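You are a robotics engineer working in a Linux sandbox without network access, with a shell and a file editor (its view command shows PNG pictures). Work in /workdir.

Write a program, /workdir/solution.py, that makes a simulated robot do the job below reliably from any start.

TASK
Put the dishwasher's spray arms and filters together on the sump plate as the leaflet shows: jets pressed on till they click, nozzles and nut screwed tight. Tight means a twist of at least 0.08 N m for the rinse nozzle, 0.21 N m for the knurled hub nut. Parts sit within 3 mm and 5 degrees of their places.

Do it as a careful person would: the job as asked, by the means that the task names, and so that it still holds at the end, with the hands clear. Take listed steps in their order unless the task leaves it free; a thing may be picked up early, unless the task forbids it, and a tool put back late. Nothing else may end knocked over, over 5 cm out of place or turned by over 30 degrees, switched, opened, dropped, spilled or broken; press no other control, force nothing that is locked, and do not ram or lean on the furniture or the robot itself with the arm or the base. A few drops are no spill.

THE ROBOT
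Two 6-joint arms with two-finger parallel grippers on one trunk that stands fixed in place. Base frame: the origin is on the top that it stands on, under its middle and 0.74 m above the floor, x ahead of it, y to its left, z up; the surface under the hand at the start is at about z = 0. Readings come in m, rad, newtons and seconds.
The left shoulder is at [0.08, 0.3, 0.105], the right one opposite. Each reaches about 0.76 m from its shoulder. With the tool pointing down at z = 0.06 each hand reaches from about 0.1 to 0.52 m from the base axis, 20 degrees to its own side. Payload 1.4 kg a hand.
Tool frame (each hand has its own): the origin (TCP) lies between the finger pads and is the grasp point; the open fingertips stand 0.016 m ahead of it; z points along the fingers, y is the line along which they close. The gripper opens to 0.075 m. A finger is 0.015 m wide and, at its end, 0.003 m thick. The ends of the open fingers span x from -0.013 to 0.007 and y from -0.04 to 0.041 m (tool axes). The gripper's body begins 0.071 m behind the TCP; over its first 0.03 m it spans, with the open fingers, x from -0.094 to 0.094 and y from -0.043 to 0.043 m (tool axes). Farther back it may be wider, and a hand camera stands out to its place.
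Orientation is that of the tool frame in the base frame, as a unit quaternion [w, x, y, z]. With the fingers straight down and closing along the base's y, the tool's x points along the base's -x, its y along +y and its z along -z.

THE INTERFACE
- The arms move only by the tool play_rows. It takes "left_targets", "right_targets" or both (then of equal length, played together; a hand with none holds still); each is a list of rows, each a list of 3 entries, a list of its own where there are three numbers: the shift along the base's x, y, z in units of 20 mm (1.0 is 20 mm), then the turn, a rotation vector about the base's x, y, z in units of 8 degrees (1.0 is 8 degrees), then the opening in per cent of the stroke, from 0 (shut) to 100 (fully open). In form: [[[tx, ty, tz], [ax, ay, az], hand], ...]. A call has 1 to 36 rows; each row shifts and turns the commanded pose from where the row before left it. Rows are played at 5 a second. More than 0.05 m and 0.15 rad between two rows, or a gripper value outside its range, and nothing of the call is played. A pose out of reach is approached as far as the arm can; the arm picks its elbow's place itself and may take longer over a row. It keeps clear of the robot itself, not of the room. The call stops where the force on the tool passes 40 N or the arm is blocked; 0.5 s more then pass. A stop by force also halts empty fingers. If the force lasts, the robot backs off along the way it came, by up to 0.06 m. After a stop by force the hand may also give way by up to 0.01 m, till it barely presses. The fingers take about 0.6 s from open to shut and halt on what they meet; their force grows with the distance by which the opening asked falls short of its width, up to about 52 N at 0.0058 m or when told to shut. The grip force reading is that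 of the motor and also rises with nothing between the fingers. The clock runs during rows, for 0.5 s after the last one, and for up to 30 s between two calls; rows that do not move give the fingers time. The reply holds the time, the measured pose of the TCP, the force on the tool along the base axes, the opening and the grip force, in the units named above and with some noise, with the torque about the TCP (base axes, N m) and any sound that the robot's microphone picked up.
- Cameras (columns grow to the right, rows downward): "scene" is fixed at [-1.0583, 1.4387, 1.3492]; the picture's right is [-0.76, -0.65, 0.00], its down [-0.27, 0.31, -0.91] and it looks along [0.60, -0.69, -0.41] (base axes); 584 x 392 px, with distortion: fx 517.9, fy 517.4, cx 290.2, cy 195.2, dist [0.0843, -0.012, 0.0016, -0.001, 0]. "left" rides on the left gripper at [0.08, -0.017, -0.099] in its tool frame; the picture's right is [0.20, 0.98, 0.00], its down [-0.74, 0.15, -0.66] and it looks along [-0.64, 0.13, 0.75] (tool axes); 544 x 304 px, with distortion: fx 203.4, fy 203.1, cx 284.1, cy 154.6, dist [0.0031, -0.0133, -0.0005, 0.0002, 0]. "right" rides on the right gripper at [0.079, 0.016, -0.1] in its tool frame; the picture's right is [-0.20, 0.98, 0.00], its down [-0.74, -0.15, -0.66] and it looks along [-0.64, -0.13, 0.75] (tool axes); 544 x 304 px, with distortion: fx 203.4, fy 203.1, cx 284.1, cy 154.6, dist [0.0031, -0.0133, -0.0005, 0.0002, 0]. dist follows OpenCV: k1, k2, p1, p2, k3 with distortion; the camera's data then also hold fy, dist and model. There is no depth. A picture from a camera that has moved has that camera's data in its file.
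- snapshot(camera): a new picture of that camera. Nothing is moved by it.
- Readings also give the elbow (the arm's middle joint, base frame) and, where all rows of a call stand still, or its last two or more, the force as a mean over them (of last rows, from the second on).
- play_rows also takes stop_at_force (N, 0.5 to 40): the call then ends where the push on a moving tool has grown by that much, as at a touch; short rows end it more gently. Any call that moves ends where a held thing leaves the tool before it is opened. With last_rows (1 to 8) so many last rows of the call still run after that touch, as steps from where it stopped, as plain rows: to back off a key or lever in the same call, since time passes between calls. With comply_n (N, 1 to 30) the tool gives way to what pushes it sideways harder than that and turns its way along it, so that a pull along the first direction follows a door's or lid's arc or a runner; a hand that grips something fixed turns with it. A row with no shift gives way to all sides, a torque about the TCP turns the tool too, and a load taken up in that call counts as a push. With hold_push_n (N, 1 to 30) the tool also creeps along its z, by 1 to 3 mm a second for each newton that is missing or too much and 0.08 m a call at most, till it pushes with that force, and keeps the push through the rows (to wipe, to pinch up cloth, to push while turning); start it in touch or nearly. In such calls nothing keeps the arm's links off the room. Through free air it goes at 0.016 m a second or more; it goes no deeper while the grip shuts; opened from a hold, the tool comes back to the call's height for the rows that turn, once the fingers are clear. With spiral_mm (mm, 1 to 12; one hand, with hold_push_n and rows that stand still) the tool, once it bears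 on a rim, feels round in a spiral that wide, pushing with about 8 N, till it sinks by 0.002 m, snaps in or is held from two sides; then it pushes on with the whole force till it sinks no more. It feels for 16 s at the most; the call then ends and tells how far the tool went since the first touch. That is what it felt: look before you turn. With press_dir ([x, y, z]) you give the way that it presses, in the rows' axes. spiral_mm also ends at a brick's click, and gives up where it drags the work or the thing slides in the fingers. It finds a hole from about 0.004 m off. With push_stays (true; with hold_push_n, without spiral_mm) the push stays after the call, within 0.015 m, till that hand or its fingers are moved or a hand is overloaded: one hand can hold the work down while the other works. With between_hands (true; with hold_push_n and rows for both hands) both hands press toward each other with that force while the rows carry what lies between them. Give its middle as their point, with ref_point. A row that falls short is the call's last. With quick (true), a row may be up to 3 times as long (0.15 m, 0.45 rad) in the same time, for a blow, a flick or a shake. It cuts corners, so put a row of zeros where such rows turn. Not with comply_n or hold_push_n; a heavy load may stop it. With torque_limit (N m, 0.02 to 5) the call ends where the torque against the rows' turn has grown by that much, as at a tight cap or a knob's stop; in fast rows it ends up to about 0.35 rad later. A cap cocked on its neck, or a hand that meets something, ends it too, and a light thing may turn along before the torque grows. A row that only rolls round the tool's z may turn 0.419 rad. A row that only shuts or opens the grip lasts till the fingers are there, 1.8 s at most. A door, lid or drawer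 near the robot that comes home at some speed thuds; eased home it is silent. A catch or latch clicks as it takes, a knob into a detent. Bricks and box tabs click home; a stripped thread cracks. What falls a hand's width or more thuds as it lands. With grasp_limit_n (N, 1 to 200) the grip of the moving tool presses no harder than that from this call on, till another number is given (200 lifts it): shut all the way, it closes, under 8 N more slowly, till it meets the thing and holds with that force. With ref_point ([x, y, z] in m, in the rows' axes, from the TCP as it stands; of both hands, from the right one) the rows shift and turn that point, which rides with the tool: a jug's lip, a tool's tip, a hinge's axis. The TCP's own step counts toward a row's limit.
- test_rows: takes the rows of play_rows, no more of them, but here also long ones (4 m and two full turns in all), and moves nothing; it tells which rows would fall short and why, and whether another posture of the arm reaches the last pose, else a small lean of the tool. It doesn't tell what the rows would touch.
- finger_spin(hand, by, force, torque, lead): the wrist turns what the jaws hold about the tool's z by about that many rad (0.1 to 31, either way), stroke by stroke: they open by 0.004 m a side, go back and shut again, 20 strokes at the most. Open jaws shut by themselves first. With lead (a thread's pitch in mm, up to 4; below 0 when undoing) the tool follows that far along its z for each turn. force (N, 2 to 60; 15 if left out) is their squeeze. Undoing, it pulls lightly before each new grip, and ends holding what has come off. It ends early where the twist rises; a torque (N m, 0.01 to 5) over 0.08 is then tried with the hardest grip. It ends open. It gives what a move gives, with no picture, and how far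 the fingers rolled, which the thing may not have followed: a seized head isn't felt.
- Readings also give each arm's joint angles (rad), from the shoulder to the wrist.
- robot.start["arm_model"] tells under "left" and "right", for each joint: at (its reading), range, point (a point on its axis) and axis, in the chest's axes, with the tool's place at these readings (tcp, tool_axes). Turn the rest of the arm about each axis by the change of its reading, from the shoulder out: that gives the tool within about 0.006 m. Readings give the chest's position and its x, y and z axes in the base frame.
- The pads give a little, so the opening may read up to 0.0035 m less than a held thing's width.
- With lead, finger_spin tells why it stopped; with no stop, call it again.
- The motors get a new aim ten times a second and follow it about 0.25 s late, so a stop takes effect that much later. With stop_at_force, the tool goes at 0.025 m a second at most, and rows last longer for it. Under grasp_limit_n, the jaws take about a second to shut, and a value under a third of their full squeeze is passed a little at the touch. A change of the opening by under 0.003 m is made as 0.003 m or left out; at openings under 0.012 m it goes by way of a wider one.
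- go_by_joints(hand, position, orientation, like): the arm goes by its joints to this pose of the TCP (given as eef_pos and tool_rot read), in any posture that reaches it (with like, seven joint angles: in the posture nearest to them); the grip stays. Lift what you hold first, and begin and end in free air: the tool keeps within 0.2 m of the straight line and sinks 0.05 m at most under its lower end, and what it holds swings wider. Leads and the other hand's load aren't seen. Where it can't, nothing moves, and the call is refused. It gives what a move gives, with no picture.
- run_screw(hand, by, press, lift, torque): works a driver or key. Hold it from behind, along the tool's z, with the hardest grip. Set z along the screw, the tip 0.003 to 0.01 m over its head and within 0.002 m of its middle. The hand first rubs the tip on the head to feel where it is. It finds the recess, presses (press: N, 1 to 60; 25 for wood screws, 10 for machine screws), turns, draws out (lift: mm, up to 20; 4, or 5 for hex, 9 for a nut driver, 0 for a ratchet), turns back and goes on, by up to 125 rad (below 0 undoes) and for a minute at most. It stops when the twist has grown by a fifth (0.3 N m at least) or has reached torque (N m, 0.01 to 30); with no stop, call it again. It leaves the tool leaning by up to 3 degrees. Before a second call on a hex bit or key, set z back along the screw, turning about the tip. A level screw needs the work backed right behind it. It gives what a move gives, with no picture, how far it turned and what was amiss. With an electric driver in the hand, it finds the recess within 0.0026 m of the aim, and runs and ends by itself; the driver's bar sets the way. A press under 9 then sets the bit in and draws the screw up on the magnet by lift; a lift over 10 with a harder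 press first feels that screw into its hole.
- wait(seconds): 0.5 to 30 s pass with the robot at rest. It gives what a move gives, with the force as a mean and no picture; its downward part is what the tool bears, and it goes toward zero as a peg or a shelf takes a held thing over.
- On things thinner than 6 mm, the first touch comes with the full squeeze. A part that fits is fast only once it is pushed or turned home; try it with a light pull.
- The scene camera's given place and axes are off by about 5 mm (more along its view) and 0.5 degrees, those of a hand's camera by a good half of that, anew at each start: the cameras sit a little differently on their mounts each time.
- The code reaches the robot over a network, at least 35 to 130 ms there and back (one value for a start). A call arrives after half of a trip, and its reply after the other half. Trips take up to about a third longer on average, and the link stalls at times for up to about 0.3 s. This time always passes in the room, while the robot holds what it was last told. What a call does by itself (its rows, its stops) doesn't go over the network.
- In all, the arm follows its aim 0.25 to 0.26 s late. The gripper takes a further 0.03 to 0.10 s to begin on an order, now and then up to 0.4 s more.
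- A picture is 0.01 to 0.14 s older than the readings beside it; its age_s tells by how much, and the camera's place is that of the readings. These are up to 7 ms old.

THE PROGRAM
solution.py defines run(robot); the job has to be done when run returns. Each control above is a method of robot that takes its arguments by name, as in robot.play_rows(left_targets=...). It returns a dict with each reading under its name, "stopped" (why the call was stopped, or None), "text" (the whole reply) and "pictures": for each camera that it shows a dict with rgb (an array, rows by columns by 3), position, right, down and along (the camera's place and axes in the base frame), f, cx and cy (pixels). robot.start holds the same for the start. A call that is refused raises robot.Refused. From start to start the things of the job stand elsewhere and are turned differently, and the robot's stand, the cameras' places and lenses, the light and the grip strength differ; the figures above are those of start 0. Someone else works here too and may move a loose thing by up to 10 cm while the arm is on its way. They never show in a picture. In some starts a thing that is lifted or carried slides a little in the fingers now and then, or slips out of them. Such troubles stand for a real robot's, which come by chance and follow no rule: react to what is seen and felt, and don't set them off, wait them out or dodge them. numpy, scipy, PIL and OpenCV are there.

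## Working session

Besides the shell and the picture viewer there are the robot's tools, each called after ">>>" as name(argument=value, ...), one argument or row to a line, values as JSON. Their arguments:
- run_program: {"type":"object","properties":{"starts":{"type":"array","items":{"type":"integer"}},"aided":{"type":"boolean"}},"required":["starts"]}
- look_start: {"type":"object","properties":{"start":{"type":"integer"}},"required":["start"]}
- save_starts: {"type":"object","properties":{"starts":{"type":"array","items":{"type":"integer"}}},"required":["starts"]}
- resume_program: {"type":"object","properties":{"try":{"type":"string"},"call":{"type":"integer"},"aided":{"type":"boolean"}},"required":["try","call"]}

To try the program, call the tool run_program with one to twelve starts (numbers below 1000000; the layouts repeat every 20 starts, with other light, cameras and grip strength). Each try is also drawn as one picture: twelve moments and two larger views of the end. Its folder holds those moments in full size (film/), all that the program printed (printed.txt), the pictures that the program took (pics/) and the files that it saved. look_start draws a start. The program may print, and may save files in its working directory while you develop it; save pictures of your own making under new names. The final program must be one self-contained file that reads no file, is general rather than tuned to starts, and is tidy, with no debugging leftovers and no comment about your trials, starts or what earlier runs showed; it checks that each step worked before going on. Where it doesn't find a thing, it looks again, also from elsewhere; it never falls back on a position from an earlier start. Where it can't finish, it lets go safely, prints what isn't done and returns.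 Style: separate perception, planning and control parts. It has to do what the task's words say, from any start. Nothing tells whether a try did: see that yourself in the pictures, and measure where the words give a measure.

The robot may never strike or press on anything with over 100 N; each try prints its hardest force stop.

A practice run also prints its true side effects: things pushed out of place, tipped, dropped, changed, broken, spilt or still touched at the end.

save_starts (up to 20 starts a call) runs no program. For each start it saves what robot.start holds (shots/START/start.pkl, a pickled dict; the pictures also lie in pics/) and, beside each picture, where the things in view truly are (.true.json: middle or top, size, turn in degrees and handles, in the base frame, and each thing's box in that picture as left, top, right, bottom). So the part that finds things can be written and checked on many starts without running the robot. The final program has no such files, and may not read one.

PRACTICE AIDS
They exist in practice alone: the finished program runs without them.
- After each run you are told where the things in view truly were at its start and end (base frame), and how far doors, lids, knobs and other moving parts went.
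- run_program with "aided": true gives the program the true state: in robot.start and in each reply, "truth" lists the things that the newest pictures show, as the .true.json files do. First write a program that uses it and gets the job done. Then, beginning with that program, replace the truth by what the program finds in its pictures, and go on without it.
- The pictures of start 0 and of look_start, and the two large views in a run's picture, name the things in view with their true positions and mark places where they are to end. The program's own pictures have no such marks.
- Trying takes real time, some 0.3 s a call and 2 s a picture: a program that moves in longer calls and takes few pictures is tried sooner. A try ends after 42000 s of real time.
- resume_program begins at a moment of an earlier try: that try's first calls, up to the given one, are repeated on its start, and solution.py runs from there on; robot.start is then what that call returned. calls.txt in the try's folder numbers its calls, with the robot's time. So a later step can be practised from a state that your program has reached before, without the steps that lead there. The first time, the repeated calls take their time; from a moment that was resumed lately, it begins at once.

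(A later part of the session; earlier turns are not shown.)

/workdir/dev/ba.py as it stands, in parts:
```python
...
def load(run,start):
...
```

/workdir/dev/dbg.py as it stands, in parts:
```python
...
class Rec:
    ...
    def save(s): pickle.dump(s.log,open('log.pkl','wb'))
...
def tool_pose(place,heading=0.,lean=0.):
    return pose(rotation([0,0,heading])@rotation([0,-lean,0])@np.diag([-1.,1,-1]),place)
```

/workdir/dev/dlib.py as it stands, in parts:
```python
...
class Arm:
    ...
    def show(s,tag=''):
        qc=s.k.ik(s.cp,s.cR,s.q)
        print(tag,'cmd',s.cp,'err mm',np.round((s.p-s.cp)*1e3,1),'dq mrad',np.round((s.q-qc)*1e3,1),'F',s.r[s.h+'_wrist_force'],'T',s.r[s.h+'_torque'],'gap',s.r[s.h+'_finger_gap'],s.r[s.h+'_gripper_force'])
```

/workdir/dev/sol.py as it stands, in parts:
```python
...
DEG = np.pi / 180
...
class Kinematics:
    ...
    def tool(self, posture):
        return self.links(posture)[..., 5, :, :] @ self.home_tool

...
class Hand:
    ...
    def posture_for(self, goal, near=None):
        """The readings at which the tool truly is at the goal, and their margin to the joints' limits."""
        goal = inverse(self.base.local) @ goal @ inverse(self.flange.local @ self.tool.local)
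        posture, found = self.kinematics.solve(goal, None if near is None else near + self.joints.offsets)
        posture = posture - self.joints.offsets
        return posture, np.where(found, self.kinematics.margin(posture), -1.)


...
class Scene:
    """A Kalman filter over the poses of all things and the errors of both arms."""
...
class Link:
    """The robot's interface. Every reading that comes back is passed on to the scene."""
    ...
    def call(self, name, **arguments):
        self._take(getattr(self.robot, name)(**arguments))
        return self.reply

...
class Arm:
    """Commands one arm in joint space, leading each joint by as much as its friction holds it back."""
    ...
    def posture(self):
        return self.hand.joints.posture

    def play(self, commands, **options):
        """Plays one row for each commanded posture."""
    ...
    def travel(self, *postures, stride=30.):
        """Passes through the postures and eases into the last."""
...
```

```bash
cd /workdir; cat src/30_picture.py src/40_scene.py src/50_finder.py src/70_control.py
```

```text
# ======================================================================== perception: one picture

class Picture:
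    """A hand camera's picture: its lens, its edges and its colours."""

    DIRECTIONS = 12
    BLURS = (1., 2.2, 5.)

    def __init__(self, data):
        self.rgb = data['rgb'].astype(np.float32)
        self.size = np.array(self.rgb.shape[1::-1])
        self.focus, self.centre = np.array([data['f'], data['fy']]), np.array([data['cx'], data['cy']])
        self.distortion = data['dist']
        axes = np.array([data['right'], data['down'], data['along']]).T
        self.read_pose = pose(Rotation.from_matrix(axes).as_matrix(), 1000 * np.array(data['position']))
        self.smooth = cv2.GaussianBlur(self.rgb, (0, 0), .5)
        self.maps = {}

    def project(self, points):
        """The pixels of points in the camera's frame."""
        depth = np.maximum(points[..., 2], 1.)
        x, y = points[..., 0] / depth, points[..., 1] / depth
        k1, k2, p1, p2, k3 = self.distortion
        r = np.minimum(x * x + y * y, 3.)
        gain = 1 + r * (k1 + r * (k2 + r * k3)) + 2 * p1 * y + 2 * p2 * x
        return np.stack([x * gain + p2 * r, y * gain + p1 * r], -1) * self.focus + self.centre

    def contains(self, pixels, border=4):
        return np.all((pixels > border) & (pixels < self.size - 1 - border), axis=-1)

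    def _indices(self, pixels):
        columns, rows = np.moveaxis((pixels + .5).astype(np.int32), -1, 0)
        return rows.clip(0, self.size[1] - 1), columns.clip(0, self.size[0] - 1)

    def _thin_edges(self):
        """For each direction, a map of the edges whose normal lies that way."""
        image = cv2.GaussianBlur(np.sqrt(self.rgb + 8), (0, 0), .8)
        dx, dy = cv2.Sobel(image, -1, 1, 0), cv2.Sobel(image, -1, 0, 1)
        xx, yy, xy = (dx * dx).sum(2), (dy * dy).sum(2), (dx * dy).sum(2)
        strength, angle = np.sqrt(np.hypot(xx - yy, 2 * xy)), np.arctan2(2 * xy, xx - yy) / 2
        rows, columns = np.indices(strength.shape, np.float32)
        beside = [cv2.remap(strength, columns + k * np.cos(angle), rows + k * np.sin(angle), cv2.INTER_LINEAR)
                  for k in (1, -1)]
        grain = np.percentile(strength, 30)
        ridge = (strength >= np.maximum(*beside)) * ((strength - 2.5 * grain) / (2 + 2 * grain)).clip(0, 1)
        return [(ridge * np.cos(angle - k * np.pi / self.DIRECTIONS) ** 12).astype(np.float32)
                for k in range(self.DIRECTIONS)]

    def support(self, pixels, normals, level):
        """How well, from about 0 to 1, the picture has edges at these pixels; a higher level is more lenient."""
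        if 'thin' not in self.maps:
            self.maps['thin'] = self._thin_edges()
        if level not in self.maps:
            blur = self.BLURS[level]
            self.maps[level] = np.array([
                np.minimum(2.5 * blur ** 1.15 * cv2.GaussianBlur(edges, (0, 0), blur), 1)
                - 2 * cv2.blur(edges, (31, 31)) for edges in self.maps['thin']])
        direction = np.rint(np.arctan2(normals[..., 1], normals[..., 0]) * self.DIRECTIONS / np.pi).astype(int)
        return self.maps[level][(direction % self.DIRECTIONS, *self._indices(pixels))] * self.contains(pixels, 1)

    def has_colour(self, pixels, colour):
        if colour not in self.maps:
            red, green, blue = np.moveaxis(cv2.GaussianBlur(self.rgb, (0, 0), 1) + 4, 2, 0)
            high, low = np.max([red, green, blue], 0), np.min([red, green, blue], 0)
            grey = high - low < .22 * high + 6
            self.maps.update(
                yellow=(blue < .48 * green) & (green < red), green=(green > 1.25 * red) & (green > 1.1 * blue),
                blue=(blue > 1.5 * red) & (blue > 1.15 * green), grey=grey,
                dark=(high - low < .3 * high + 8) & (high < .75 * cv2.medianBlur(high.clip(0, 255).astype('u1'), 71)))
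        return self.maps[colour][self._indices(pixels)]

    def nearest_edges(self, pixels, normals, reach):
        """The offset along each normal of the best edge within reach, to a fraction of a pixel, and its strength."""
        offsets = np.arange(-np.ceil(2 * reach) - 2, np.ceil(2 * reach) + 3) / 2
        along, colours = normals[:, ::-1] * [1, -1], 0
        for shift in (-.8, 0, .8):
            grid = (pixels + shift * along)[:, None] + offsets[:, None] * normals[:, None]
            colours += cv2.remap(self.smooth, grid.astype(np.float32), None, cv2.INTER_CUBIC,
                                 borderMode=cv2.BORDER_REPLICATE) / 3
        slope = np.sqrt(((colours[:, 2:] - colours[:, :-2]) ** 2).mean(2))
        before, peak, after = slope[:, :-2], slope[:, 1:-1], slope[:, 2:]
        places = offsets[2:-2] + .25 * (before - after) / np.minimum(before - 2 * peak + after, -1e-6)
        peak = peak * ((peak >= before) & (peak > after))
        best = np.arange(len(pixels)), np.argmax(peak * np.exp(-.5 * (places / (.6 * reach)) ** 2), axis=1)
        return places[best] * (peak[best] > 0), peak[best]


# ======================================================================== perception: the scene

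def spread(shift, turn):
    """Six standard deviations: of a shift (one number or three), and of a turn in degrees (likewise)."""
    return np.r_[np.broadcast_to(shift, 3), np.broadcast_to(turn, 3) * DEG]


class Frame:
    """A pose within a parent frame, whose six errors are part of the scene's Kalman filter."""

    def __init__(self, scene, parent, local, deviation):
        self.parent, self.local, self.index = parent, local, scene.enrol(self, deviation)

    def own_pose(self, error):
        return self.local @ twist(error)

    def own_twists(self):
        return adjoint(self.pose())

    def absorb(self, error):
        self.local = self.own_pose(error)

    def pose(self, errors=None):
        """The pose in the base frame, or what it would be with these corrections."""
        own = self.own_pose(np.zeros(6) if errors is None else errors[self.index])
        return own if self.parent is None else self.parent.pose(errors) @ own

    def twists(self, size):
        """How each error of the scene moves this frame, as twists in the base frame."""
        result = np.zeros((6, size)) if self.parent is None else self.parent.twists(size)
        result[:, self.index] += self.own_twists()
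        return result

    def rides_on(self, frame):
        return self is frame or (self.parent is not None and self.parent.rides_on(frame))

    @property
    def place(self):
        return self.pose()[:3, 3]


class Joints(Frame):
    """The tool as the joint readings place it; its errors are the readings' offsets."""

    def __init__(self, scene, parent, kinematics):
        super().__init__(scene, parent, None, np.array([.5, .7, .7, 2.2, 2.2, 2.2]) * DEG)
        self.kinematics, self.posture, self.offsets = kinematics, kinematics.home, np.zeros(6)

    def own_pose(self, error):
        return self.kinematics.tool(self.posture + self.offsets + error)

    def own_twists(self):
        return adjoint(self.parent.pose()) @ self.kinematics.jacobian(self.posture + self.offsets, np.zeros(3))

    def absorb(self, error):
        self.offsets = self.offsets + error


class Thing(Frame):
    def __init__(self, scene, shape, parent, local, deviation):
        super().__init__(scene, parent, local, deviation)
        self.shape = shape
        self.fit, self.seen = 1., 0.    # how well it matched the last picture, and what share of it was in view


class Hand:
    """Where an arm's tool and camera truly are, given its readings."""

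    WANDER = spread(.8, .25)    # the error that changes from posture to posture

    def __init__(self, scene, start, side):
        self.scene, self.side, self.kinematics = scene, side, Kinematics(start, side)
        self.base = Frame(scene, None, np.eye(4), spread(15, (.5, .9, .3)))
        self.joints = Joints(scene, self.base, self.kinematics)
        self.flange = Frame(scene, self.joints, np.eye(4), spread((1, 1, 2), .1))
        self.tool = Frame(scene, self.flange, np.eye(4), self.WANDER)
        mount = inverse(self.kinematics.home_tool) @ Picture(start['pictures'][side]).read_pose
        self.camera = Frame(scene, self.tool, pose(place=-2 * UP) @ mount, spread(2.5, .25))
        self.gap = 1000 * start[side + '_finger_gap']
        self.fingers = Thing(scene, hand_shape(side, self.gap), self.tool, np.eye(4), spread(.01, .01))
        scene.constrain(self.tool, None, spread(3, 90))

    def follow(self, posture, gap):
        """Takes in a new reading."""
        travel = length(posture - self.joints.posture)
        if travel > 3e-4:
            kept = np.exp(-(travel + .015) / .6)
            self.tool.local = twist(kept * untwist(self.tool.local))
            self.scene.loosen(self.tool, np.sqrt(1 - kept ** 2) * self.WANDER, kept)
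        self.joints.posture = posture
        if abs(gap - self.gap) > .3:
            self.gap, self.fingers.shape = gap, hand_shape(self.side, gap)

    def tool_at(self, posture):
        """The tool's true pose at these readings."""
        return (self.base.local @ self.kinematics.tool(posture + self.joints.offsets)
                @ self.flange.local @ self.tool.local)

    def posture_for(self, goal, near=None):
        """The readings at which the tool truly is at the goal, and their margin to the joints' limits."""
        goal = inverse(self.base.local) @ goal @ inverse(self.flange.local @ self.tool.local)
        posture, found = self.kinematics.solve(goal, None if near is None else near + self.joints.offsets)
        posture = posture - self.joints.offsets
        return posture, np.where(found, self.kinematics.margin(posture), -1.)


class Sight:
    """The edges of one thing that a camera should see."""

    def __init__(self, picture, camera, shape, where, screens):
        edges = shape.edges(transform(inverse(where), camera[:3, 3]))
        relative = inverse(camera) @ where
        points = transform(relative, edges[:, :3])
        pixels = picture.project(points)
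        stretch = picture.project(points + .1 * edges[:, 3:] @ relative[:3, :3].T) - pixels
        visible = ~shape.hides(*self._rays(camera, where, transform(where, edges[:, :3])))
        whole = max(visible.sum(), 1)
        visible &= picture.contains(pixels) & (length(points[:, :2]) < 1.6 * points[:, 2]) & (length(stretch) > .01)
        for other, there in screens:
            if visible.any():
                eye, rays = self._rays(camera, there, transform(where, edges[visible, :3]))
                if length(np.cross(rays / length(rays)[:, None], eye)).min() < np.hypot(other.reach, other.height):
                    visible[visible] = ~other.hides(eye, rays, skin=-1. if other.name == 'hand' else 0.)
        self.share = visible.sum() / whole
        self.own_points, self.points = edges[visible, :3], points[visible]
        self.normals = stretch[visible, ::-1] * [1, -1] / length(stretch[visible])[:, None]
        self.weights = np.minimum(length(stretch[visible]) * 10 / 3, 1)

    @staticmethod
    def _rays(camera, where, points):
        eye = transform(inverse(where), camera[:3, 3])
        return eye, transform(inverse(where), points) - eye

    def gradients(self, picture, points):
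        """How far a twist of the thing, in the camera's frame, moves each edge along its normal."""
        pixels = picture.project(points)
        slopes = np.einsum('kni,ni->nk', picture.project(points + .01 * np.eye(3)[:, None]) - pixels, self.normals) * 100
        return np.c_[slopes, np.cross(points, slopes)]

    def match(self, picture, points):
        return self.weights @ picture.support(picture.project(points), self.normals, 0) / max(self.weights.sum(), 4)


def best_shift(picture, points, normals, weights, twists, scales, random):
    """Searches a normal distribution for the motion of the points that best lays them on the picture's edges.

    One standard deviation of each unknown gives each point a twist, and moves it by about `scales` pixels.
    """
    moves = (twists[:, :3] + np.cross(twists[:, 3:], points[:, :, None], axis=1)).transpose(2, 0, 1)

    def scores(trials, level):
        pixels = picture.project(points + np.tensordot(trials, moves, 1))
        return picture.support(pixels, normals, level) @ weights - (trials ** 2).sum(-1) / 4

    effort = np.clip(np.log(np.prod(np.maximum(scales, 1))) / 5, .25, 1.5)
    trials = 1.3 * random.standard_normal((int(1500 * effort), len(scales)))
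    trials = trials[np.argsort(-scores(trials, 1 + int(length(scales) > 12)))]
    for step, level, keep in ((3, 1, 48), (2, 1, 36), (1.4, 1, 24), (1.4, 1, 16), (1, 0, 12), (.7, 0, 6), (.5, 0, 4)):
        trials = trials[:int(np.ceil(keep * effort)), None]
        tries = random.standard_normal((len(trials), int(100 / keep ** .5), len(scales)))
        tries *= np.minimum(step / scales, .6) * (random.random(tries.shape) < 2.5 / len(scales))
        trials = np.concatenate([trials, trials + tries], axis=1)
        score = scores(trials, level)
        trials = trials[np.arange(len(trials)), score.argmax(1)][np.argsort(-score.max(1))]
    return trials[0]


class Scene:
    """A Kalman filter over the poses of all things and the errors of both arms."""

    def __init__(self, start):
        self.frames, self.things, self.covariance = [], [], np.zeros((0, 0))
        self.random = np.random.default_rng(0)
        self.hands = {side: Hand(self, start, side) for side in ('left', 'right')}

    @property
    def size(self):
        return len(self.covariance)

    def enrol(self, frame, deviation):
        index = slice(self.size, self.size + 6)
        self.covariance = np.pad(self.covariance, (0, 6))
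        self.covariance[index, index] = np.diag(deviation ** 2)
        self.frames.append(frame)
        return index

    def add(self, shape, where, deviation, seen_by):
        """Enters a thing that stands on the table, located relative to the camera that saw it."""
        thing = Thing(self, shape, None, where, deviation * [0, 0, 1, 1, 1, 0] + spread((40, 40, 0), (0, 0, 20)))
        self.constrain(thing, seen_by, deviation + spread((0, 0, 99), (99, 99, 0)))
        self.things.append(thing)
        return thing

    def loosen(self, frame, deviation, kept=1.):
        """Makes a frame's pose less certain, as when it may have moved."""
        self.covariance[frame.index] *= kept
        self.covariance[:, frame.index] *= kept
        self.covariance[frame.index, frame.index] += np.diag(deviation ** 2)

    def relative_twists(self, frame, reference):
        twists = frame.twists(self.size) - (0 if reference is None else reference.twists(self.size))
        return adjoint(inverse(frame.pose())) @ twists

    def constrain(self, frame, reference, deviation, miss=np.zeros(6)):
        """Takes in that a frame's pose relative to another is off by `miss`, give or take the deviation."""
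        rows = self.relative_twists(frame, reference)
        gain = self.covariance @ rows.T @ np.linalg.inv(rows @ self.covariance @ rows.T + np.diag(deviation ** 2))
        self.covariance = self.covariance - gain @ rows @ self.covariance
        self._correct(gain @ miss)

    def reparent(self, thing, parent):
        """From now on the thing moves with another frame."""
        change = np.eye(self.size)
        change[thing.index] = self.relative_twists(thing, parent)
        self.covariance = change @ self.covariance @ change.T
        thing.local = thing.pose() if parent is None else inverse(parent.pose()) @ thing.pose()
        thing.parent = parent

    def put(self, thing, parent, local, deviation):
        """Forgets where the thing was, and takes it to be here."""
        thing.parent, thing.local = parent, local
        self.loosen(thing, deviation, kept=0.)

    def _correct(self, errors):
        for frame in self.frames:
            frame.absorb(errors[frame.index])

    def screens(self, without=()):
        """The shapes and poses of what can hide something."""
        return [(thing.shape, thing.pose()) for thing in self.things + [hand.fingers for hand in self.hands.values()]
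                if thing not in without and thing.shape is not TRAY]

    def _sights(self, picture, hand, things, errors):
        camera = hand.camera.pose(errors)
        screens = {thing: (thing.shape, thing.pose(errors))
                   for thing in self.things + [hand.fingers for hand in self.hands.values()]}
        sights = {}
        for thing in things:
            others = [screen for other, screen in screens.items() if other is not thing and other.shape is not TRAY]
            sight = Sight(picture, camera, *screens[thing], others)
            if sight.weights.sum() > 3:
                sights[thing] = sight
        return sights

    def _align(self, picture, sights, twists):
        """Coarse corrections, sought along the few directions in which the picture may differ most."""
        values, vectors = np.linalg.eigh(self.covariance)
        root = vectors * np.sqrt(values.clip(0))
        effect = np.zeros((self.size, self.size))
        for thing, sight in sights.items():
            rows = sight.gradients(picture, sight.points) * np.sqrt(sight.weights / sight.weights.sum())[:, None]
            effect += (twists[thing] @ root).T @ (rows.T @ rows) @ twists[thing] @ root
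        values, vectors = np.linalg.eigh(effect / np.sqrt(max(len(sights), 1)))
        large = np.flatnonzero(values > .12)[-10:]
        if values[-1] < .4:
            return np.zeros(self.size)
        modes, scales = root @ vectors[:, large], np.sqrt(values[large])
        samples = []
        for thing, sight in sights.items():
            every = slice(0, None, 1 + len(sight.points) // (900 // (len(sights) + 5)))
            weights = sight.weights[every] * 4 * np.sqrt(sight.weights.sum()) / sight.weights[every].sum()
            samples.append((sight.points[every], sight.normals[every], weights,
                            np.repeat([twists[thing] @ modes], len(weights), axis=0)))
        return modes @ best_shift(picture, *map(np.concatenate, zip(*samples)), scales, self.random)

    def _refine(self, picture, hand, sights, twists, errors):
        """Fine corrections, their covariance, and how well each thing then matches."""
        for reach in (3, 2.5, 2, 2, 1.5, 1.5):
            information, pull, fits = np.zeros((self.size, self.size)), np.zeros(self.size), {}
            camera = inverse(hand.camera.pose(errors))
            for thing, sight in sights.items():
                points = transform(camera @ thing.pose(errors), sight.own_points)
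                offsets, strength = picture.nearest_edges(picture.project(points), sight.normals, reach)
                weights = sight.weights * np.minimum(strength / 10, 1) ** 2 / (1 + (3 * offsets / reach) ** 2) ** 2
                fits[thing] = sight.match(picture, points)
                trust = np.clip(fits[thing] / .15 - .7, 0 if reach < 2.5 else .5, 1)
                weights *= trust * min(1, 2 / np.sqrt(weights.sum() + 1e-9)) / .3 ** 2
                rows = sight.gradients(picture, points)
                information += twists[thing].T @ (rows.T @ (rows * weights[:, None])) @ twists[thing]
                pull += twists[thing].T @ (rows.T @ (weights * offsets))
            covariance = np.linalg.solve(np.eye(self.size) + self.covariance @ information, self.covariance)
            errors = covariance @ (pull + information @ errors)
        return errors, (covariance + covariance.T) / 2, fits

    def observe(self, picture, hand, things=None, attempts=1):
        """Fits the things to a picture from this hand, and notes on each how well it matched."""
        things = self.things if things is None else things
        expected = self._sights(picture, hand, things, None)
        to_camera, camera_twists = adjoint(inverse(hand.camera.pose())), hand.camera.twists(self.size)
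        twists = {thing: to_camera @ (thing.twists(self.size) - camera_twists) for thing in things}
        results = []
        for _ in range(attempts):
            errors = self._align(picture, expected, twists)
            sights = self._sights(picture, hand, things, errors) if errors.any() else expected
            errors, covariance, fits = self._refine(picture, hand, sights, twists, errors)
            merit = sum(fit * np.sqrt(sights[thing].weights.sum()) for thing, fit in fits.items())
            results.append((merit, errors, covariance, fits, sights))
        _, errors, self.covariance, fits, sights = max(results, key=lambda result: result[0])
        self._correct(errors)
        for thing in things:
            thing.fit, thing.seen = (fits[thing], sights[thing].share) if thing in sights else (thing.fit, 0.)


# ======================================================================== perception: finding things

class Finder:
    """Searches one picture for shapes that stand upright at a known height."""

    def __init__(self, scene, picture, hand):
        self.scene, self.picture, self.hand = scene, picture, hand
        self.camera, self.fingers = hand.camera.pose(), (hand.fingers.shape, hand.fingers.pose())

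    def _scores(self, shape, places, yaws, edges, level):
        """How well the edges and the colour of the shape match at each of these places."""
        view = inverse(self.camera)
        turns = view[:3, :3] @ Rotation.from_rotvec(yaws[:, None] * UP).as_matrix()
        origins = transform(view, places)[:, None]
        points = edges[:, :3] @ np.swapaxes(turns, 1, 2) + origins
        pixels = self.picture.project(points)
        along = self.picture.project(points + .1 * edges[:, 3:] @ np.swapaxes(turns, 1, 2)) - pixels
        matches = self.picture.support(pixels, along[..., ::-1] * [1, -1], level).mean(1)
        patch = self.picture.project(shape.patch @ np.swapaxes(turns, 1, 2) + origins)
        return matches * (.25 + .75 * self.picture.has_colour(patch, shape.colour).mean(1))

    def _outline(self, shape, where, count):
        """Some of the edges that the shape shows at this pose."""
        eye = transform(inverse(where), self.camera[:3, 3])
        edges = shape.edges(eye)
        edges = edges[~shape.hides(eye, edges[:, :3] - eye)]
        return edges[np.linspace(0, len(edges) - 1, min(count, len(edges))).astype(int)]

    def _sweep(self, shape, centre, radius):
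        """Scores a grid of places and turns."""
        large = shape.reach > 50
        steps = np.arange(-radius, radius + 1, 6. if large else 2.)
        places = centre + np.array([(x, y, 0) for x in steps for y in steps if np.hypot(x, y) <= radius])
        middles = transform(inverse(self.camera), places + shape.height / 2 * UP)
        pixels = self.picture.project(middles)
        wanted = self.picture.contains(pixels) & (length(middles[:, :2]) < 1.6 * middles[:, 2])
        if shape.colour != 'grey' and not large:
            wanted &= self.picture.has_colour(pixels, shape.colour)
        places = places[wanted]
        bearings = np.arctan2(*(np.vstack([places, centre]) - self.camera[:3, 3]).T[1::-1])
        swing = (bearings[:-1] - bearings[-1]) * (not large)
        found = [np.zeros((0, 5))]
        for yaw in np.arange(0, shape.period or 1e-3, (4 if large else 20) * DEG) if len(places) else ():
            edges = self._outline(shape, upright(*centre, yaw), 90 if large else 50)
            found.append(np.c_[self._scores(shape, places, yaw + swing, edges, 1 + large), places, yaw + swing])
        return np.vstack(found)

    def _polish(self, shape, place, yaw):
        """The best pose near a rough one."""
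        edges = self._outline(shape, upright(*place, yaw), 150)
        size = np.array([1, 1, 0, bool(shape.period) / shape.reach]) * (4 if shape.reach > 50 else 1.5)
        best = np.r_[place, yaw]
        for level, scale in ((1, 1), (1, .6), (0, .4), (0, .2)):
            trials = best + self.scene.random.standard_normal((120, 4)) * size * scale
            best = trials[np.argsort(-self._scores(shape, trials[:, :3], trials[:, 3], edges, level))[:6]].mean(0)
        return upright(*best)

    def rate(self, shape, where, screens):
        """How surely, from about 0 to 1, the shape is at this pose, allowing for what hides it."""
        sight = Sight(self.picture, self.camera, shape, where, screens)
        patch = transform(where, shape.patch)
        pixels = self.picture.project(transform(inverse(self.camera), patch))
        shown = self.picture.contains(pixels) & ~self.fingers[0].hides(*Sight._rays(self.camera, self.fingers[1], patch))
        colour = self.picture.has_colour(pixels[shown], shape.colour).mean() if shown.any() else 0
        return sight.match(self.picture, sight.points) * min(1, .2 + colour) * min(1, sight.share / .6)

    def find(self, shape, centre, radius, count=1, screens=()):
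        """The likeliest poses of the shape within the radius of a point, as (rating, pose), best first."""
        grid, results = self._sweep(shape, np.asarray(centre, float), radius), []
        while len(grid) and len(results) < count + 4:
            _, *place, yaw = grid[grid[:, 0].argmax()]
            where = self._polish(shape, np.array(place), yaw)
            results.append((self.rate(shape, where, [self.fingers, *screens]), where))
            turned = np.abs(wrap(grid[:, 4] - yaw, shape.period or 1)) * shape.reach
            grid = grid[np.maximum(length(grid[:, 1:4] - place), turned) > min(shape.reach, 16)]
        return sorted(results, key=lambda result: -result[0])


# ======================================================================== control

class Link:
    """The robot's interface. Every reading that comes back is passed on to the scene."""

    def __init__(self, robot, scene):
        self.robot, self.scene, self.reply, self.clicks = robot, scene, None, 0
        self._take(robot.start)

    def _take(self, reply):
        self.reply = reply
        for side, hand in self.scene.hands.items():
            hand.follow(hand.kinematics.read(reply, side), 1000 * reply[side + '_finger_gap'])

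    def call(self, name, **arguments):
        self._take(getattr(self.robot, name)(**arguments))
        return self.reply

    def picture(self, side):
        return Picture(self.robot.snapshot(camera=side)['pictures'][side])


class Arm:
    """Commands one arm in joint space, leading each joint by as much as its friction holds it back."""

    FRICTION = np.array([4.5, 9, 8, 5, 4, 5]) / 1000

    def __init__(self, link, side):
        self.link, self.side, self.hand = link, side, link.scene.hands[side]
        self.kinematics = self.hand.kinematics
        self.command, self.opening = self.posture, 100.
        self.bias, self.friction = np.zeros(6), self.FRICTION.copy()

    @property
    def posture(self):
        return self.hand.joints.posture

    def play(self, commands, **options):
        """Plays one row for each commanded posture."""
        for first in range(0, len(commands), 36):
            tools = self.kinematics.tool(np.array([self.command, *commands[first:first + 36]]))
            rows = [[((b[:3, 3] - a[:3, 3]) / 20).tolist(),
                     (rotation_vector(b[:3, :3] @ a[:3, :3].T) / (8 * DEG)).tolist(), self.opening]
                    for a, b in zip(tools, tools[1:])]
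            self.command = commands[first:first + 36][-1]
            reply = self.link.call('play_rows', **{self.side + '_targets': rows}, **options)
        return reply

    def steps(self, start, end, stride=30.):
        """Postures from start to end, close enough together for rows."""
        tools = self.kinematics.tool(np.linspace(start, end, 9))
        shift = length(np.diff(tools[:, :3, 3], axis=0)).max() * 8
        turn = length(rotation_vector(tools[1:, :3, :3] @ np.swapaxes(tools[:-1, :3, :3], 1, 2))).max() * 8
        return list(np.linspace(start, end, int(max(shift / stride, turn / .13)) + 2)[1:])

    def travel(self, *postures, stride=30.):
        """Passes through the postures and eases into the last."""
        commands = [self.command]
        for posture in postures:
            way = np.tanh((posture - commands[-1]) / .02)
            commands += self.steps(commands[-1], posture + self.bias + way * self.friction, stride)
        last, before = commands.pop(), commands[-1]
        return self.play(commands[1:] + [before + share * (last - before) for share in (.6, .9, 1, 1)])
```

```bash
cd /workdir; cat dev/dbg.py; cat solution.py; cat build.py; cat tmp/grid.py; cat tmp/t3.py; ls runs/007_start0 runs/007_start0/pics | head -60; cat shots/0/pics/*left*.true.json | head -c 2500
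```

```text
import sys; sys.path.insert(0,'/workdir/dev'); sys.path.insert(0,'/workdir/tmp')
import pickle, time
from sol import *
np.set_printoptions(suppress=True,linewidth=200,precision=2)
SH={s.name:s for s in (PLATE,CUP,PIPE,BUSH,WASH_ARM,SLEEVE,RINSE_ARM,COLLAR,NUT,JET,NOZZLE)}
def overlay(scene,pic,hand,things=None,s=3,crop=None):
    im=cv2.resize(pic.rgb[:,:,::-1].astype('u1'),None,fx=s,fy=s,interpolation=cv2.INTER_CUBIC)
    for t,si in scene._sights(pic,hand,scene.things if things is None else things,np.zeros(scene.size)).items():
        for p in pic.project(si.points): cv2.circle(im,tuple(np.round(((p+.5)*s-.5)*16).astype(int)),12,(0,0,255),-1,cv2.LINE_AA,4)
    if crop: im=im[crop[1]*s:crop[3]*s,crop[0]*s:crop[2]*s]
    return im
def truth_pose(t):
    c=np.array(t['centre'])*1e3; s=SH[t['name']]
    return upright(c[0],c[1],t['foot_top_z'][0]*1e3,np.radians(t['yaw']+(90 if s is PLATE else 0)))
def feed(scene,r):
    for h,H in scene.hands.items(): H.follow(H.kinematics.read(r,h),1e3*r[h+'_finger_gap'])
class Rec:
    def __init__(s,robot):
        s.robot=robot; s.start=robot.start; s.log=[('start',{},s.strip(robot.start))]; s.Refused=robot.Refused
    def strip(s,r):
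        r=dict(r); r['pictures']={k:{a:b for a,b in v.items() if a!='rgb'} for k,v in r.get('pictures',{}).items()}; return r
    def __getattr__(s,n):
        def f(**k):
            r=getattr(s.robot,n)(**k); s.log.append((n,k,s.strip(r))); return r
        return f
    def save(s): pickle.dump(s.log,open('log.pkl','wb'))
def load_log(run,start=None):
    import glob
    d=glob.glob(f'/workdir/runs/{int(run):03d}_start'+('*' if start is None else str(start)))[0]; log=pickle.load(open(d+'/log.pkl','rb'))
    files=sorted(f for f in glob.glob(d+'/pics/*.png') if '/000_' not in f); k=0
    snaps=[x for x in log[1:] if x[2]['pictures']]; files=[f for f in files if 'scene' not in f]
    for h,p in log[0][2]['pictures'].items(): p['file']=f'{d}/pics/000_{h}.png'
    for x,f in zip(snaps[::-1],files[::-1]):
        for h,p in x[2]['pictures'].items(): p['file']=f; assert h in f,(h,f)
    return log
def with_rgb(r):
    r=dict(r); r['pictures']={h:{**p,'rgb':cv2.imread(p['file'])[:,:,::-1]} for h,p in r['pictures'].items()}; return r
def tool_pose(place,heading=0.,lean=0.):
    return pose(rotation([0,0,heading])@rotation([0,-lean,0])@np.diag([-1.,1,-1]),place)
import sys; sys.path.insert(0,'/workdir/dev')
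from dbg import *
def run(robot):
    rec=Rec(robot); sc=Scene(rec.start); link=Link(rec,sc); rng=np.random.default_rng(1); data=[]
    try:
        for side,sg in (('left',1),('right',-1)):
            A=Arm(link,side)
            def go(p,h,l,snap=True):
                q,m=A.hand.posture_for(tool_pose(p,h*DEG,l*DEG)); 
                if m<0: print('unreach',p,m); return
                q0=A.posture; A.travel(q); data.append((side,'big',q0,A.command,A.posture))
                if snap: link.picture(side)
            go((260,300*sg,175),0,15)
            go((320,300*sg,160),-35*sg,5)
            go((300,320*sg,175),25*sg,25)
            go((230,170*sg,185),-35*sg,15)
            go((300,120*sg,190),-60*sg,20)
            go((330,250*sg,130),-10*sg,0,False)
            q=A.posture.copy(); way=np.ones(6)
            for i in range(14):
                way*=np.where(rng.random(6)<.35,-1,1)
                q0=A.posture; c=A.posture+way*(A.friction+rng.uniform(0,.008,6)); A.play([c]); data.append((side,'small',q0,A.command,A.posture))
            go((260,320*sg,175),0,15,False)
    finally: rec.save(); pickle.dump(data,open('fr.pkl','wb'))
import glob,sys
src=''.join(open(f).read() for f in sorted(glob.glob('/workdir/src/[0-9]*.py')))
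open('/workdir/dev/sol.py','w').write(src)
if 'final' in sys.argv: open('/workdir/solution.py','w').write(src)
import sys, cv2, numpy as np
def grid(files,out='/workdir/tmp/g.png',s=1.5,cols=2,rot=True,crop=None):
    ims=[]
    for f in files:
        im=cv2.imread(f) if isinstance(f,str) else f
        if crop: im=im[crop[1]:crop[3],crop[0]:crop[2]]
        if rot: im=im[::-1,::-1]
        im=cv2.resize(np.ascontiguousarray(im),None,fx=s,fy=s,interpolation=cv2.INTER_CUBIC)
        if isinstance(f,str): cv2.putText(im,f.split('/')[-1],(5,18),0,0.6,(0,0,255),2)
        ims.append(im)
    while len(ims)%cols: ims.append(ims[0]*0)
    cv2.imwrite(out,np.vstack([np.hstack(ims[i:i+cols]) for i in range(0,len(ims),cols)]))
if __name__=='__main__':
    grid(sys.argv[3:],s=float(sys.argv[1]),cols=int(sys.argv[2]))
import sys; sys.path.insert(0,'dev')
from dbg import *
from grid import grid
ims=[]
for s in (0,1,2,4,6,10,13,17):
    log=load_log(7,s); st=with_rgb(log[0][2]); sc=Scene(st); feed(sc,st)
    for h,H in sc.hands.items(): sc.observe(Picture(st['pictures'][h]),H,[H.fingers])
    seen=set()
    for n,k,r in log[1:]:
        if n!='snapshot': feed(sc,r); continue
        h=k['camera']; H=sc.hands[h]
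        if h in seen: continue
        seen.add(h); pic=Picture(with_rgb(r)['pictures'][h]); t=time.time()
        res=Finder(sc,pic,H).find(TRAY,(340,310 if h=='left' else -330,0),190); t1=time.time()
        tr=sc.add(TRAY,res[0][1],spread((12,12,.1),(.05,.05,4)),H.camera)
        sc.observe(pic,H,[tr,H.fingers],attempts=2)
        print(s,h,[(round(a,2),*map(int,untwist(w)[[0,1,5]]*[1,1,57])) for a,w in res[:3]],'fit',round(tr.fit,2),tr.place,H.joints.offsets*57.3,round(t1-t,1),round(time.time()-t1,1))
        if s in (1,10,17): ims.append(overlay(sc,pic,H,None,2))
grid(ims,s=0.85,cols=2)
runs/007_start0:
calls.txt
film
film.png
fr.pkl
log.pkl
pics
printed.txt
solution.py

runs/007_start0/pics:
000_left.json
000_left.png
000_right.json
000_right.png
000_scene.json
000_scene.png
002_left.json
002_left.png
004_left.json
004_left.png
007_left.json
007_left.png
010_left.json
010_left.png
012_left.json
012_left.png
034_right.json
034_right.png
036_right.json
036_right.png
039_right.json
039_right.png
041_right.json
041_right.png
044_right.json
044_right.png
{"time_s": 0.0, "things": [{"name": "sump plate", "centre": [0.335, -0.058, 0.07], "size": [0.32, 0.17, 0.139], "yaw": -91.0, "tilt": 0, "foot_top_z": [0.0, 0.139], "box": [-31, -60, 105, 78]}, {"name": "filter cup", "centre": [0.45, 0.295, 0.025], "size": [0.045, 0.045, 0.042], "yaw": -90.0, "tilt": 0, "foot_top_z": [0.004, 0.046], "box": [258, 99, 297, 143]}, {"name": "filter cup", "centre": [0.445, -0.385, 0.025], "size": [0.045, 0.045, 0.042], "yaw": -90.0, "tilt": 0, "foot_top_z": [0.004, 0.046]}, {"name": "overflow pipe", "centre": [0.445, -0.452, 0.051], "size": [0.024, 0.024, 0.093], "yaw": -90.0, "tilt": 0, "foot_top_z": [0.004, 0.097]}, {"name": "bearing bush", "centre": [0.388, 0.318, 0.01], "size": [0.032, 0.03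, 0.012], "yaw": -90.0, "tilt": 0, "foot_top_z": [0.004, 0.016], "box": [295, 53, 327, 87]}, {"name": "wash arm", "centre": [0.35, 0.178, 0.017], "size": [0.25, 0.038, 0.026], "yaw": 0.0, "tilt": 0, "foot_top_z": [0.004, 0.03], "box": [124, -67, 193, 124]}, {"name": "spacer sleeve", "centre": [0.388, 0.258, 0.016], "size": [0.026, 0.025, 0.024], "yaw": -90.0, "tilt": 0, "foot_top_z": [0.004, 0.028], "box": [237, 43, 266, 78]}, {"name": "rinse arm", "centre": [0.35, -0.315, 0.015], "size": [0.236, 0.029, 0.022], "yaw": 0.0, "tilt": 0, "foot_top_z": [0.004, 0.026]}, {"name": "top collar", "centre": [0.36, -0.392, 0.008], "size": [0.028, 0.027, 0.008], "yaw": -90.0, "tilt": 0, "foot_top_z": [0.004, 0.012]}, {"name": "knurled hub nut", "centre": [0.36, -0.454, 0.012], "size": [0.032, 0.03, 0.016], "yaw": -90.0, "tilt": 0, "foot_top_z": [0.004, 0.02]}, {"name": "wash jet", "centre": [0.288, 0.32, 0.013], "size": [0.016, 0.016, 0.017], "yaw": -90.0, "tilt": 0, "foot_top_z": [0.004, 0.021], "box": [339, -68, 366, -48]}, {"name": "wash jet", "centre": [0.334, 0.32, 0.013], "size": [0.016, 0.016, 0.017], "yaw": -90.0, "tilt": 0, "foot_top_z": [0.004, 0.021], "box": [321, -3, 341, 21]}, {"name": "wash jet", "centre": [0.334, 0.265, 0.013], "size": [0.016, 0.016, 0.017], "yaw": -90.0, "tilt": 0, "foot_top_z": [0.004, 0.021], "box": [257, -19, 278, 5]}, {"name": "rinse nozzle", "centre": [0.245, -0.392, 0.013], "size": [0.017, 0.02, 0.017], "yaw": -90.0, "tilt": 0, "foot_top_z": [0.004, 0.021]}, {"name": "rinse nozzle", "centre": [0.245, -0.452, 0.013], "size": [0.017, 0.02, 0.017], "yaw": -90.0, "tilt": 0, "foot_top_z": [0.004, 0.021]}, {"name": "rinse nozzle", "centre": [0.3, -0.392, 0.013], "size": [0.017, 0.02, 0.017], "yaw": -90.0, "tilt": 0, "f
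```

View /workdir/start0/pics/000_scene.png

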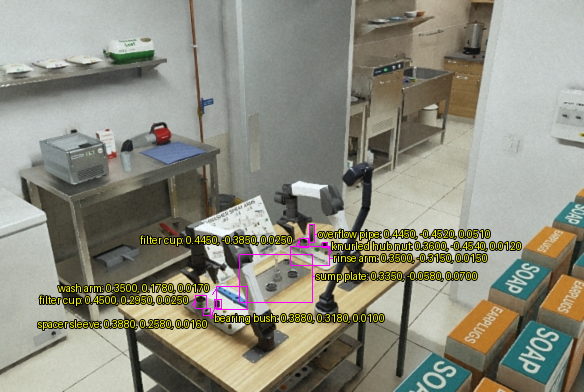

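```bash
cd /workdir; python3 tmp/grid.py 1.3 3 runs/007_start6/pics/000_left.png runs/007_start6/pics/002_left.png runs/007_start6/pics/004_left.png runs/007_start6/pics/007_left.png runs/007_start6/pics/010_left.png runs/007_start6/pics/012_left.png runs/007_start10/pics/000_right.png runs/007_start10/pics/034_right.png runs/007_start10/pics/036_right.png runs/007_start10/pics/039_right.png runs/007_start10/pics/041_right.png runs/007_start10/pics/044_right.png; ls runs/007_start10/pics runs/007_start6/pics | grep png | tr '\n' ' '
```

```text
000_left.png 000_right.png 000_scene.png 002_left.png 004_left.png 007_left.png 009_left.png 012_left.png 033_right.png 035_right.png 038_right.png 040_right.png 043_right.png 000_left.png 000_right.png 000_scene.png 002_left.png 005_left.png 007_left.png 010_left.png 012_left.png 034_right.png 036_right.png 039_right.png 041_right.png 044_right.png [ WARN:0@0.024] global loadsave.cpp:275 findDecoder imread_('runs/007_start6/pics/004_left.png'): can't open/read file: check file path/integrity
Traceback (most recent call last):
  File "/workdir/tmp/grid.py", line 14, in <module>
    grid(sys.argv[3:],s=float(sys.argv[1]),cols=int(sys.argv[2]))
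    ~~~~^^^^^^^^^^^^^^^^^^^^^^^^^^^^^^^^^^^^^^^^^^^^^^^^^^^^^^^^^
  File "/workdir/tmp/grid.py", line 7, in grid
    if rot: im=im[::-1,::-1]
               ~~^^^^^^^^^^^
TypeError: 'NoneType' object is not subscriptable
```

View /workdir/tmp/g.png

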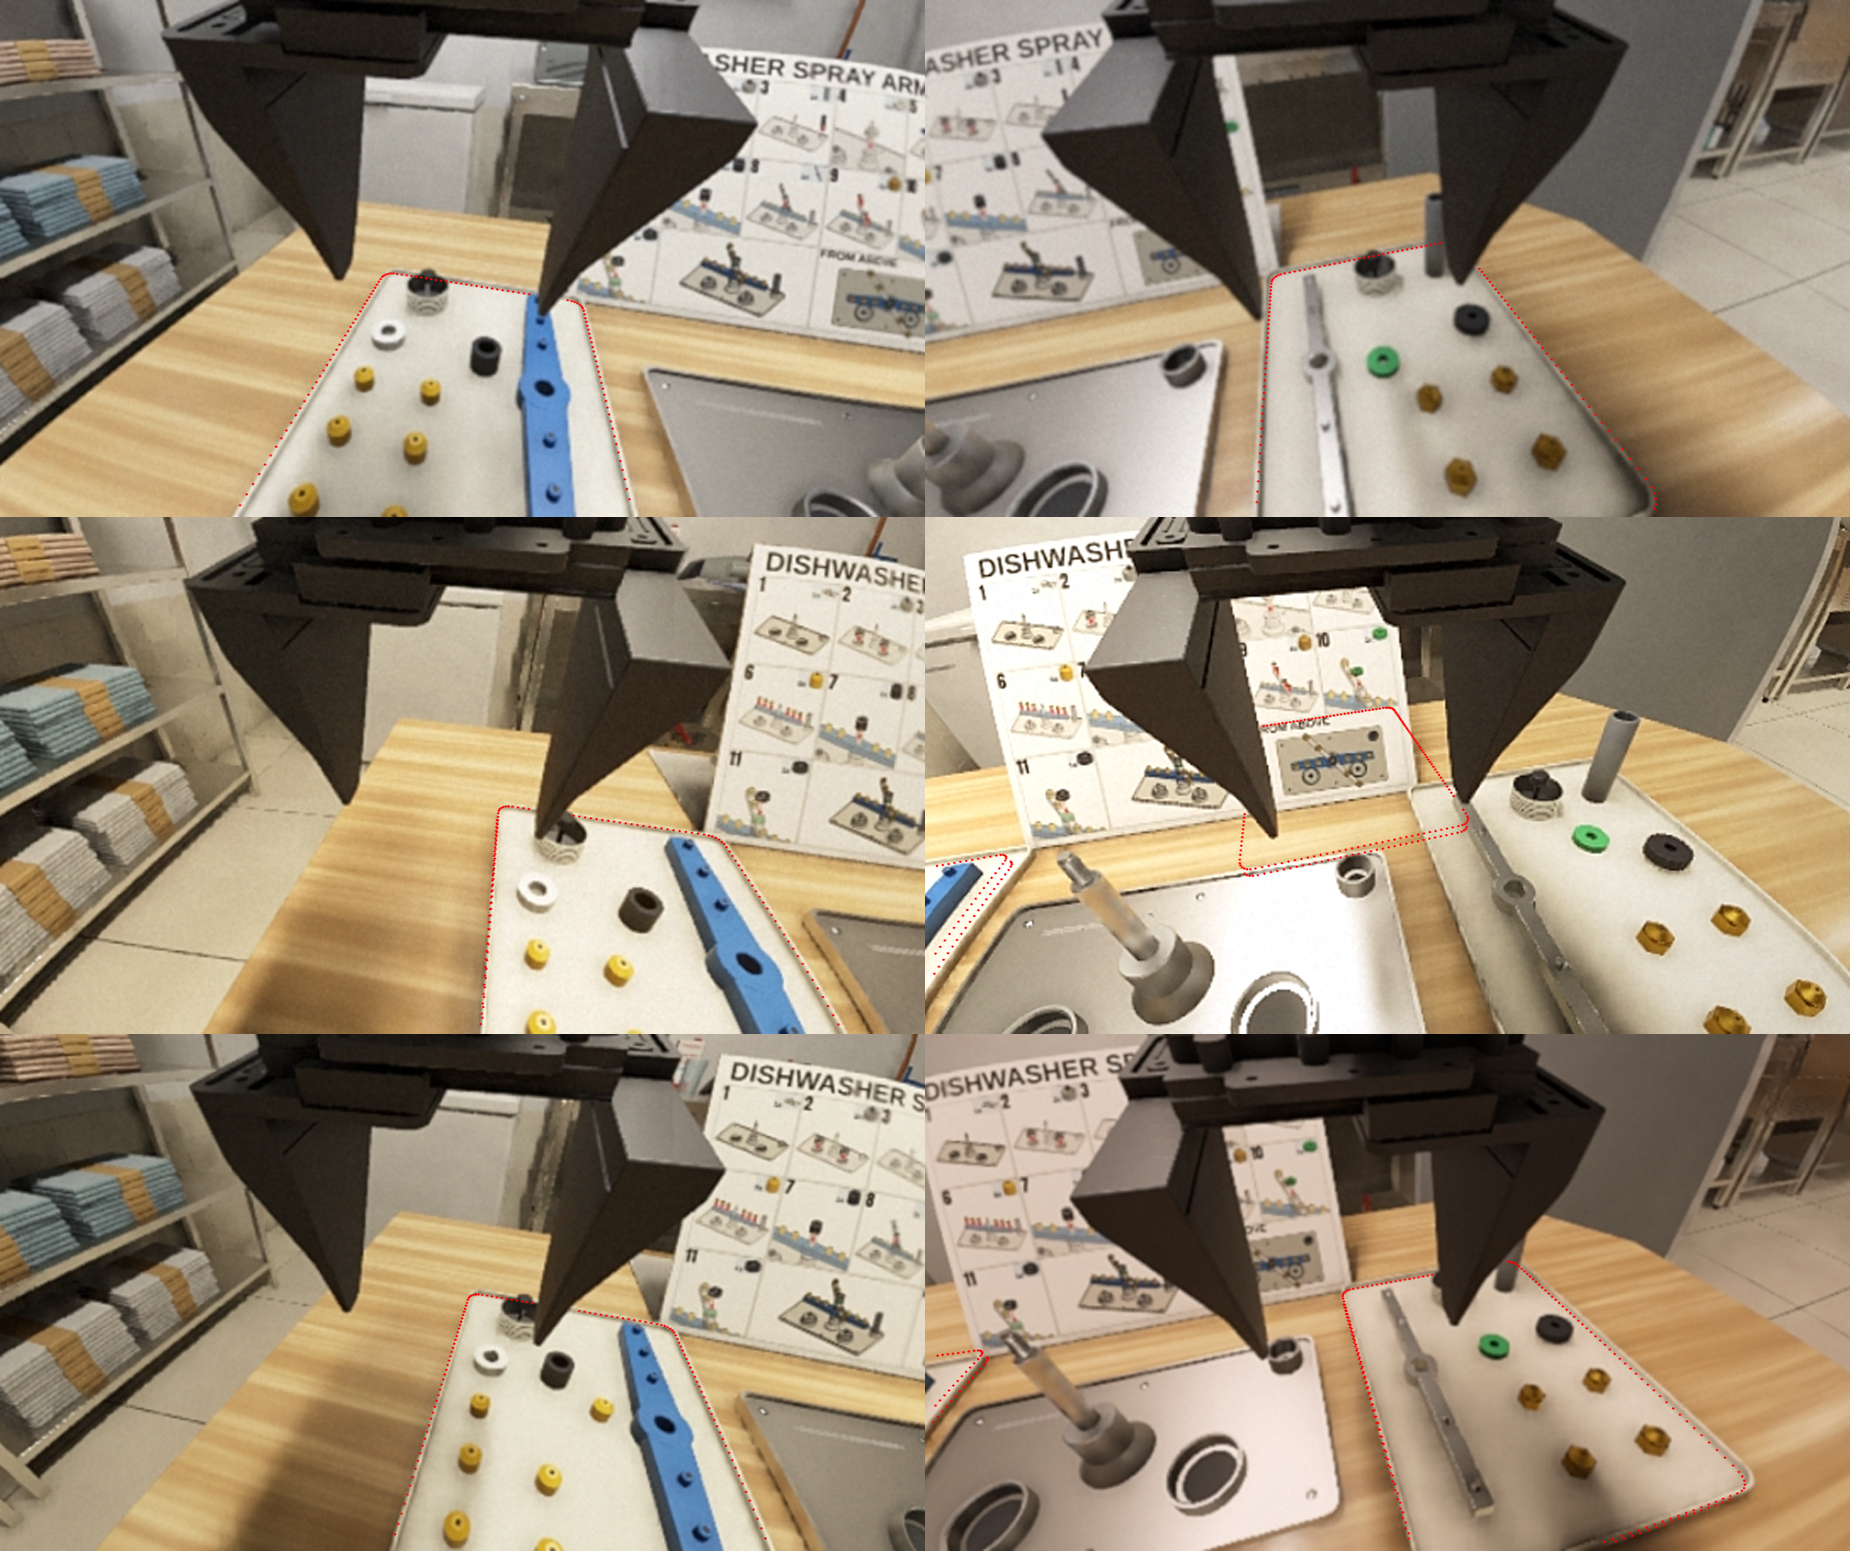

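```bash
cd /workdir; cat > solution.py <<'EOF'
import sys; sys.path.insert(0,'/workdir/dev')
from dbg import *
def run(robot):
    rec=Rec(robot); sc=Scene(rec.start); link=Link(rec,sc); data=[]
    try:
        side='left'; A=Arm(link,side); K=A.kinematics
        def show(tag,txt=False):
            r=link.reply; data.append((tag,A.command.copy(),A.posture.copy(),r[side+'_wrist_force'],r[side+'_torque']))
            print(tag,'cmd',K.tool(A.command)[:3,3],'is',K.tool(A.posture)[:3,3],'dq',(A.command-A.posture)*1e3,'F',r[side+'_wrist_force'],r[side+'_torque'],r['stopped'])
            if txt: print('   ',r['text'][:330].replace('\n',' | '))
        def Q(p,h=0,l=0): return A.hand.posture_for(tool_pose(p,h*DEG,l*DEG))[0]
        A.travel(Q((200,130,150),-60,5)); A.opening=0
        for (x,y,h,l) in ((170,110,-60,0),(170,110,-20,20)):
            A.travel(Q((x,y,60),h,l)); show('above')
            A.travel(Q((x,y,25),h,l)); show('near')
            for z in (15,10,5,0,-5,-10,-15):
                q=Q((x,y,z),h,l); A.play([q,q,q,q]); show('z%d'%z)
                if link.reply['stopped'] or abs(link.reply[side+'_wrist_force'][2])>24: break
            A.travel(Q((x,y,50),h,l)); show('up')
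        x,y,h,l=170,110,-60,0
        A.travel(Q((x,y,40),h,l)); show('above')
        A.play([Q((x,y,z),h,l) for z in range(36,-20,-4)],stop_at_force=5); show('stop5',True)
        link.call('play_rows',left_targets=[[[0,0,0],[0,0,0],0]]*4); show('still')
        link.call('play_rows',left_targets=[[[0,0,0],[0,0,0],0]]*15,hold_push_n=15); show('push15',True)
        link.call('play_rows',left_targets=[[[0,0,0],[0,0,0],0]]*4); show('still')
        link.call('play_rows',left_targets=[[[0,0,1],[0,0,0],0]]*2+[[[0,0,0],[0,0,0],0]]*3); show('up40')
        link.call('finger_spin',hand='left',by=3.,force=10,lead=1.); show('spin',True)
        T=K.tool(Q((200,200,150),0,10)); q=Rotation.from_matrix(T[:3,:3]).as_quat()
        link.call('go_by_joints',hand='left',position=(T[:3,3]/1e3).tolist(),orientation=np.roll(q,1).tolist()); A.command=Q((200,200,150),0,10); show('joints',True)
    finally: rec.save(); pickle.dump(data,open('fr.pkl','wb'))
EOF
python3 - <<'EOF'
import json
for t in json.load(open('/workdir/shots/1/pics/000_left.true.json'))['things']:
    if 'tray' in t['name'] or 'plate' in t['name']: print(t)
EOF
```

```text
{'name': 'sump plate', 'centre': [0.32, -0.02, 0.07], 'size': [0.32, 0.17, 0.139], 'yaw': -90.0, 'tilt': 0, 'foot_top_z': [0.0, 0.139], 'box': [-30, -62, 123, 74]}
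```

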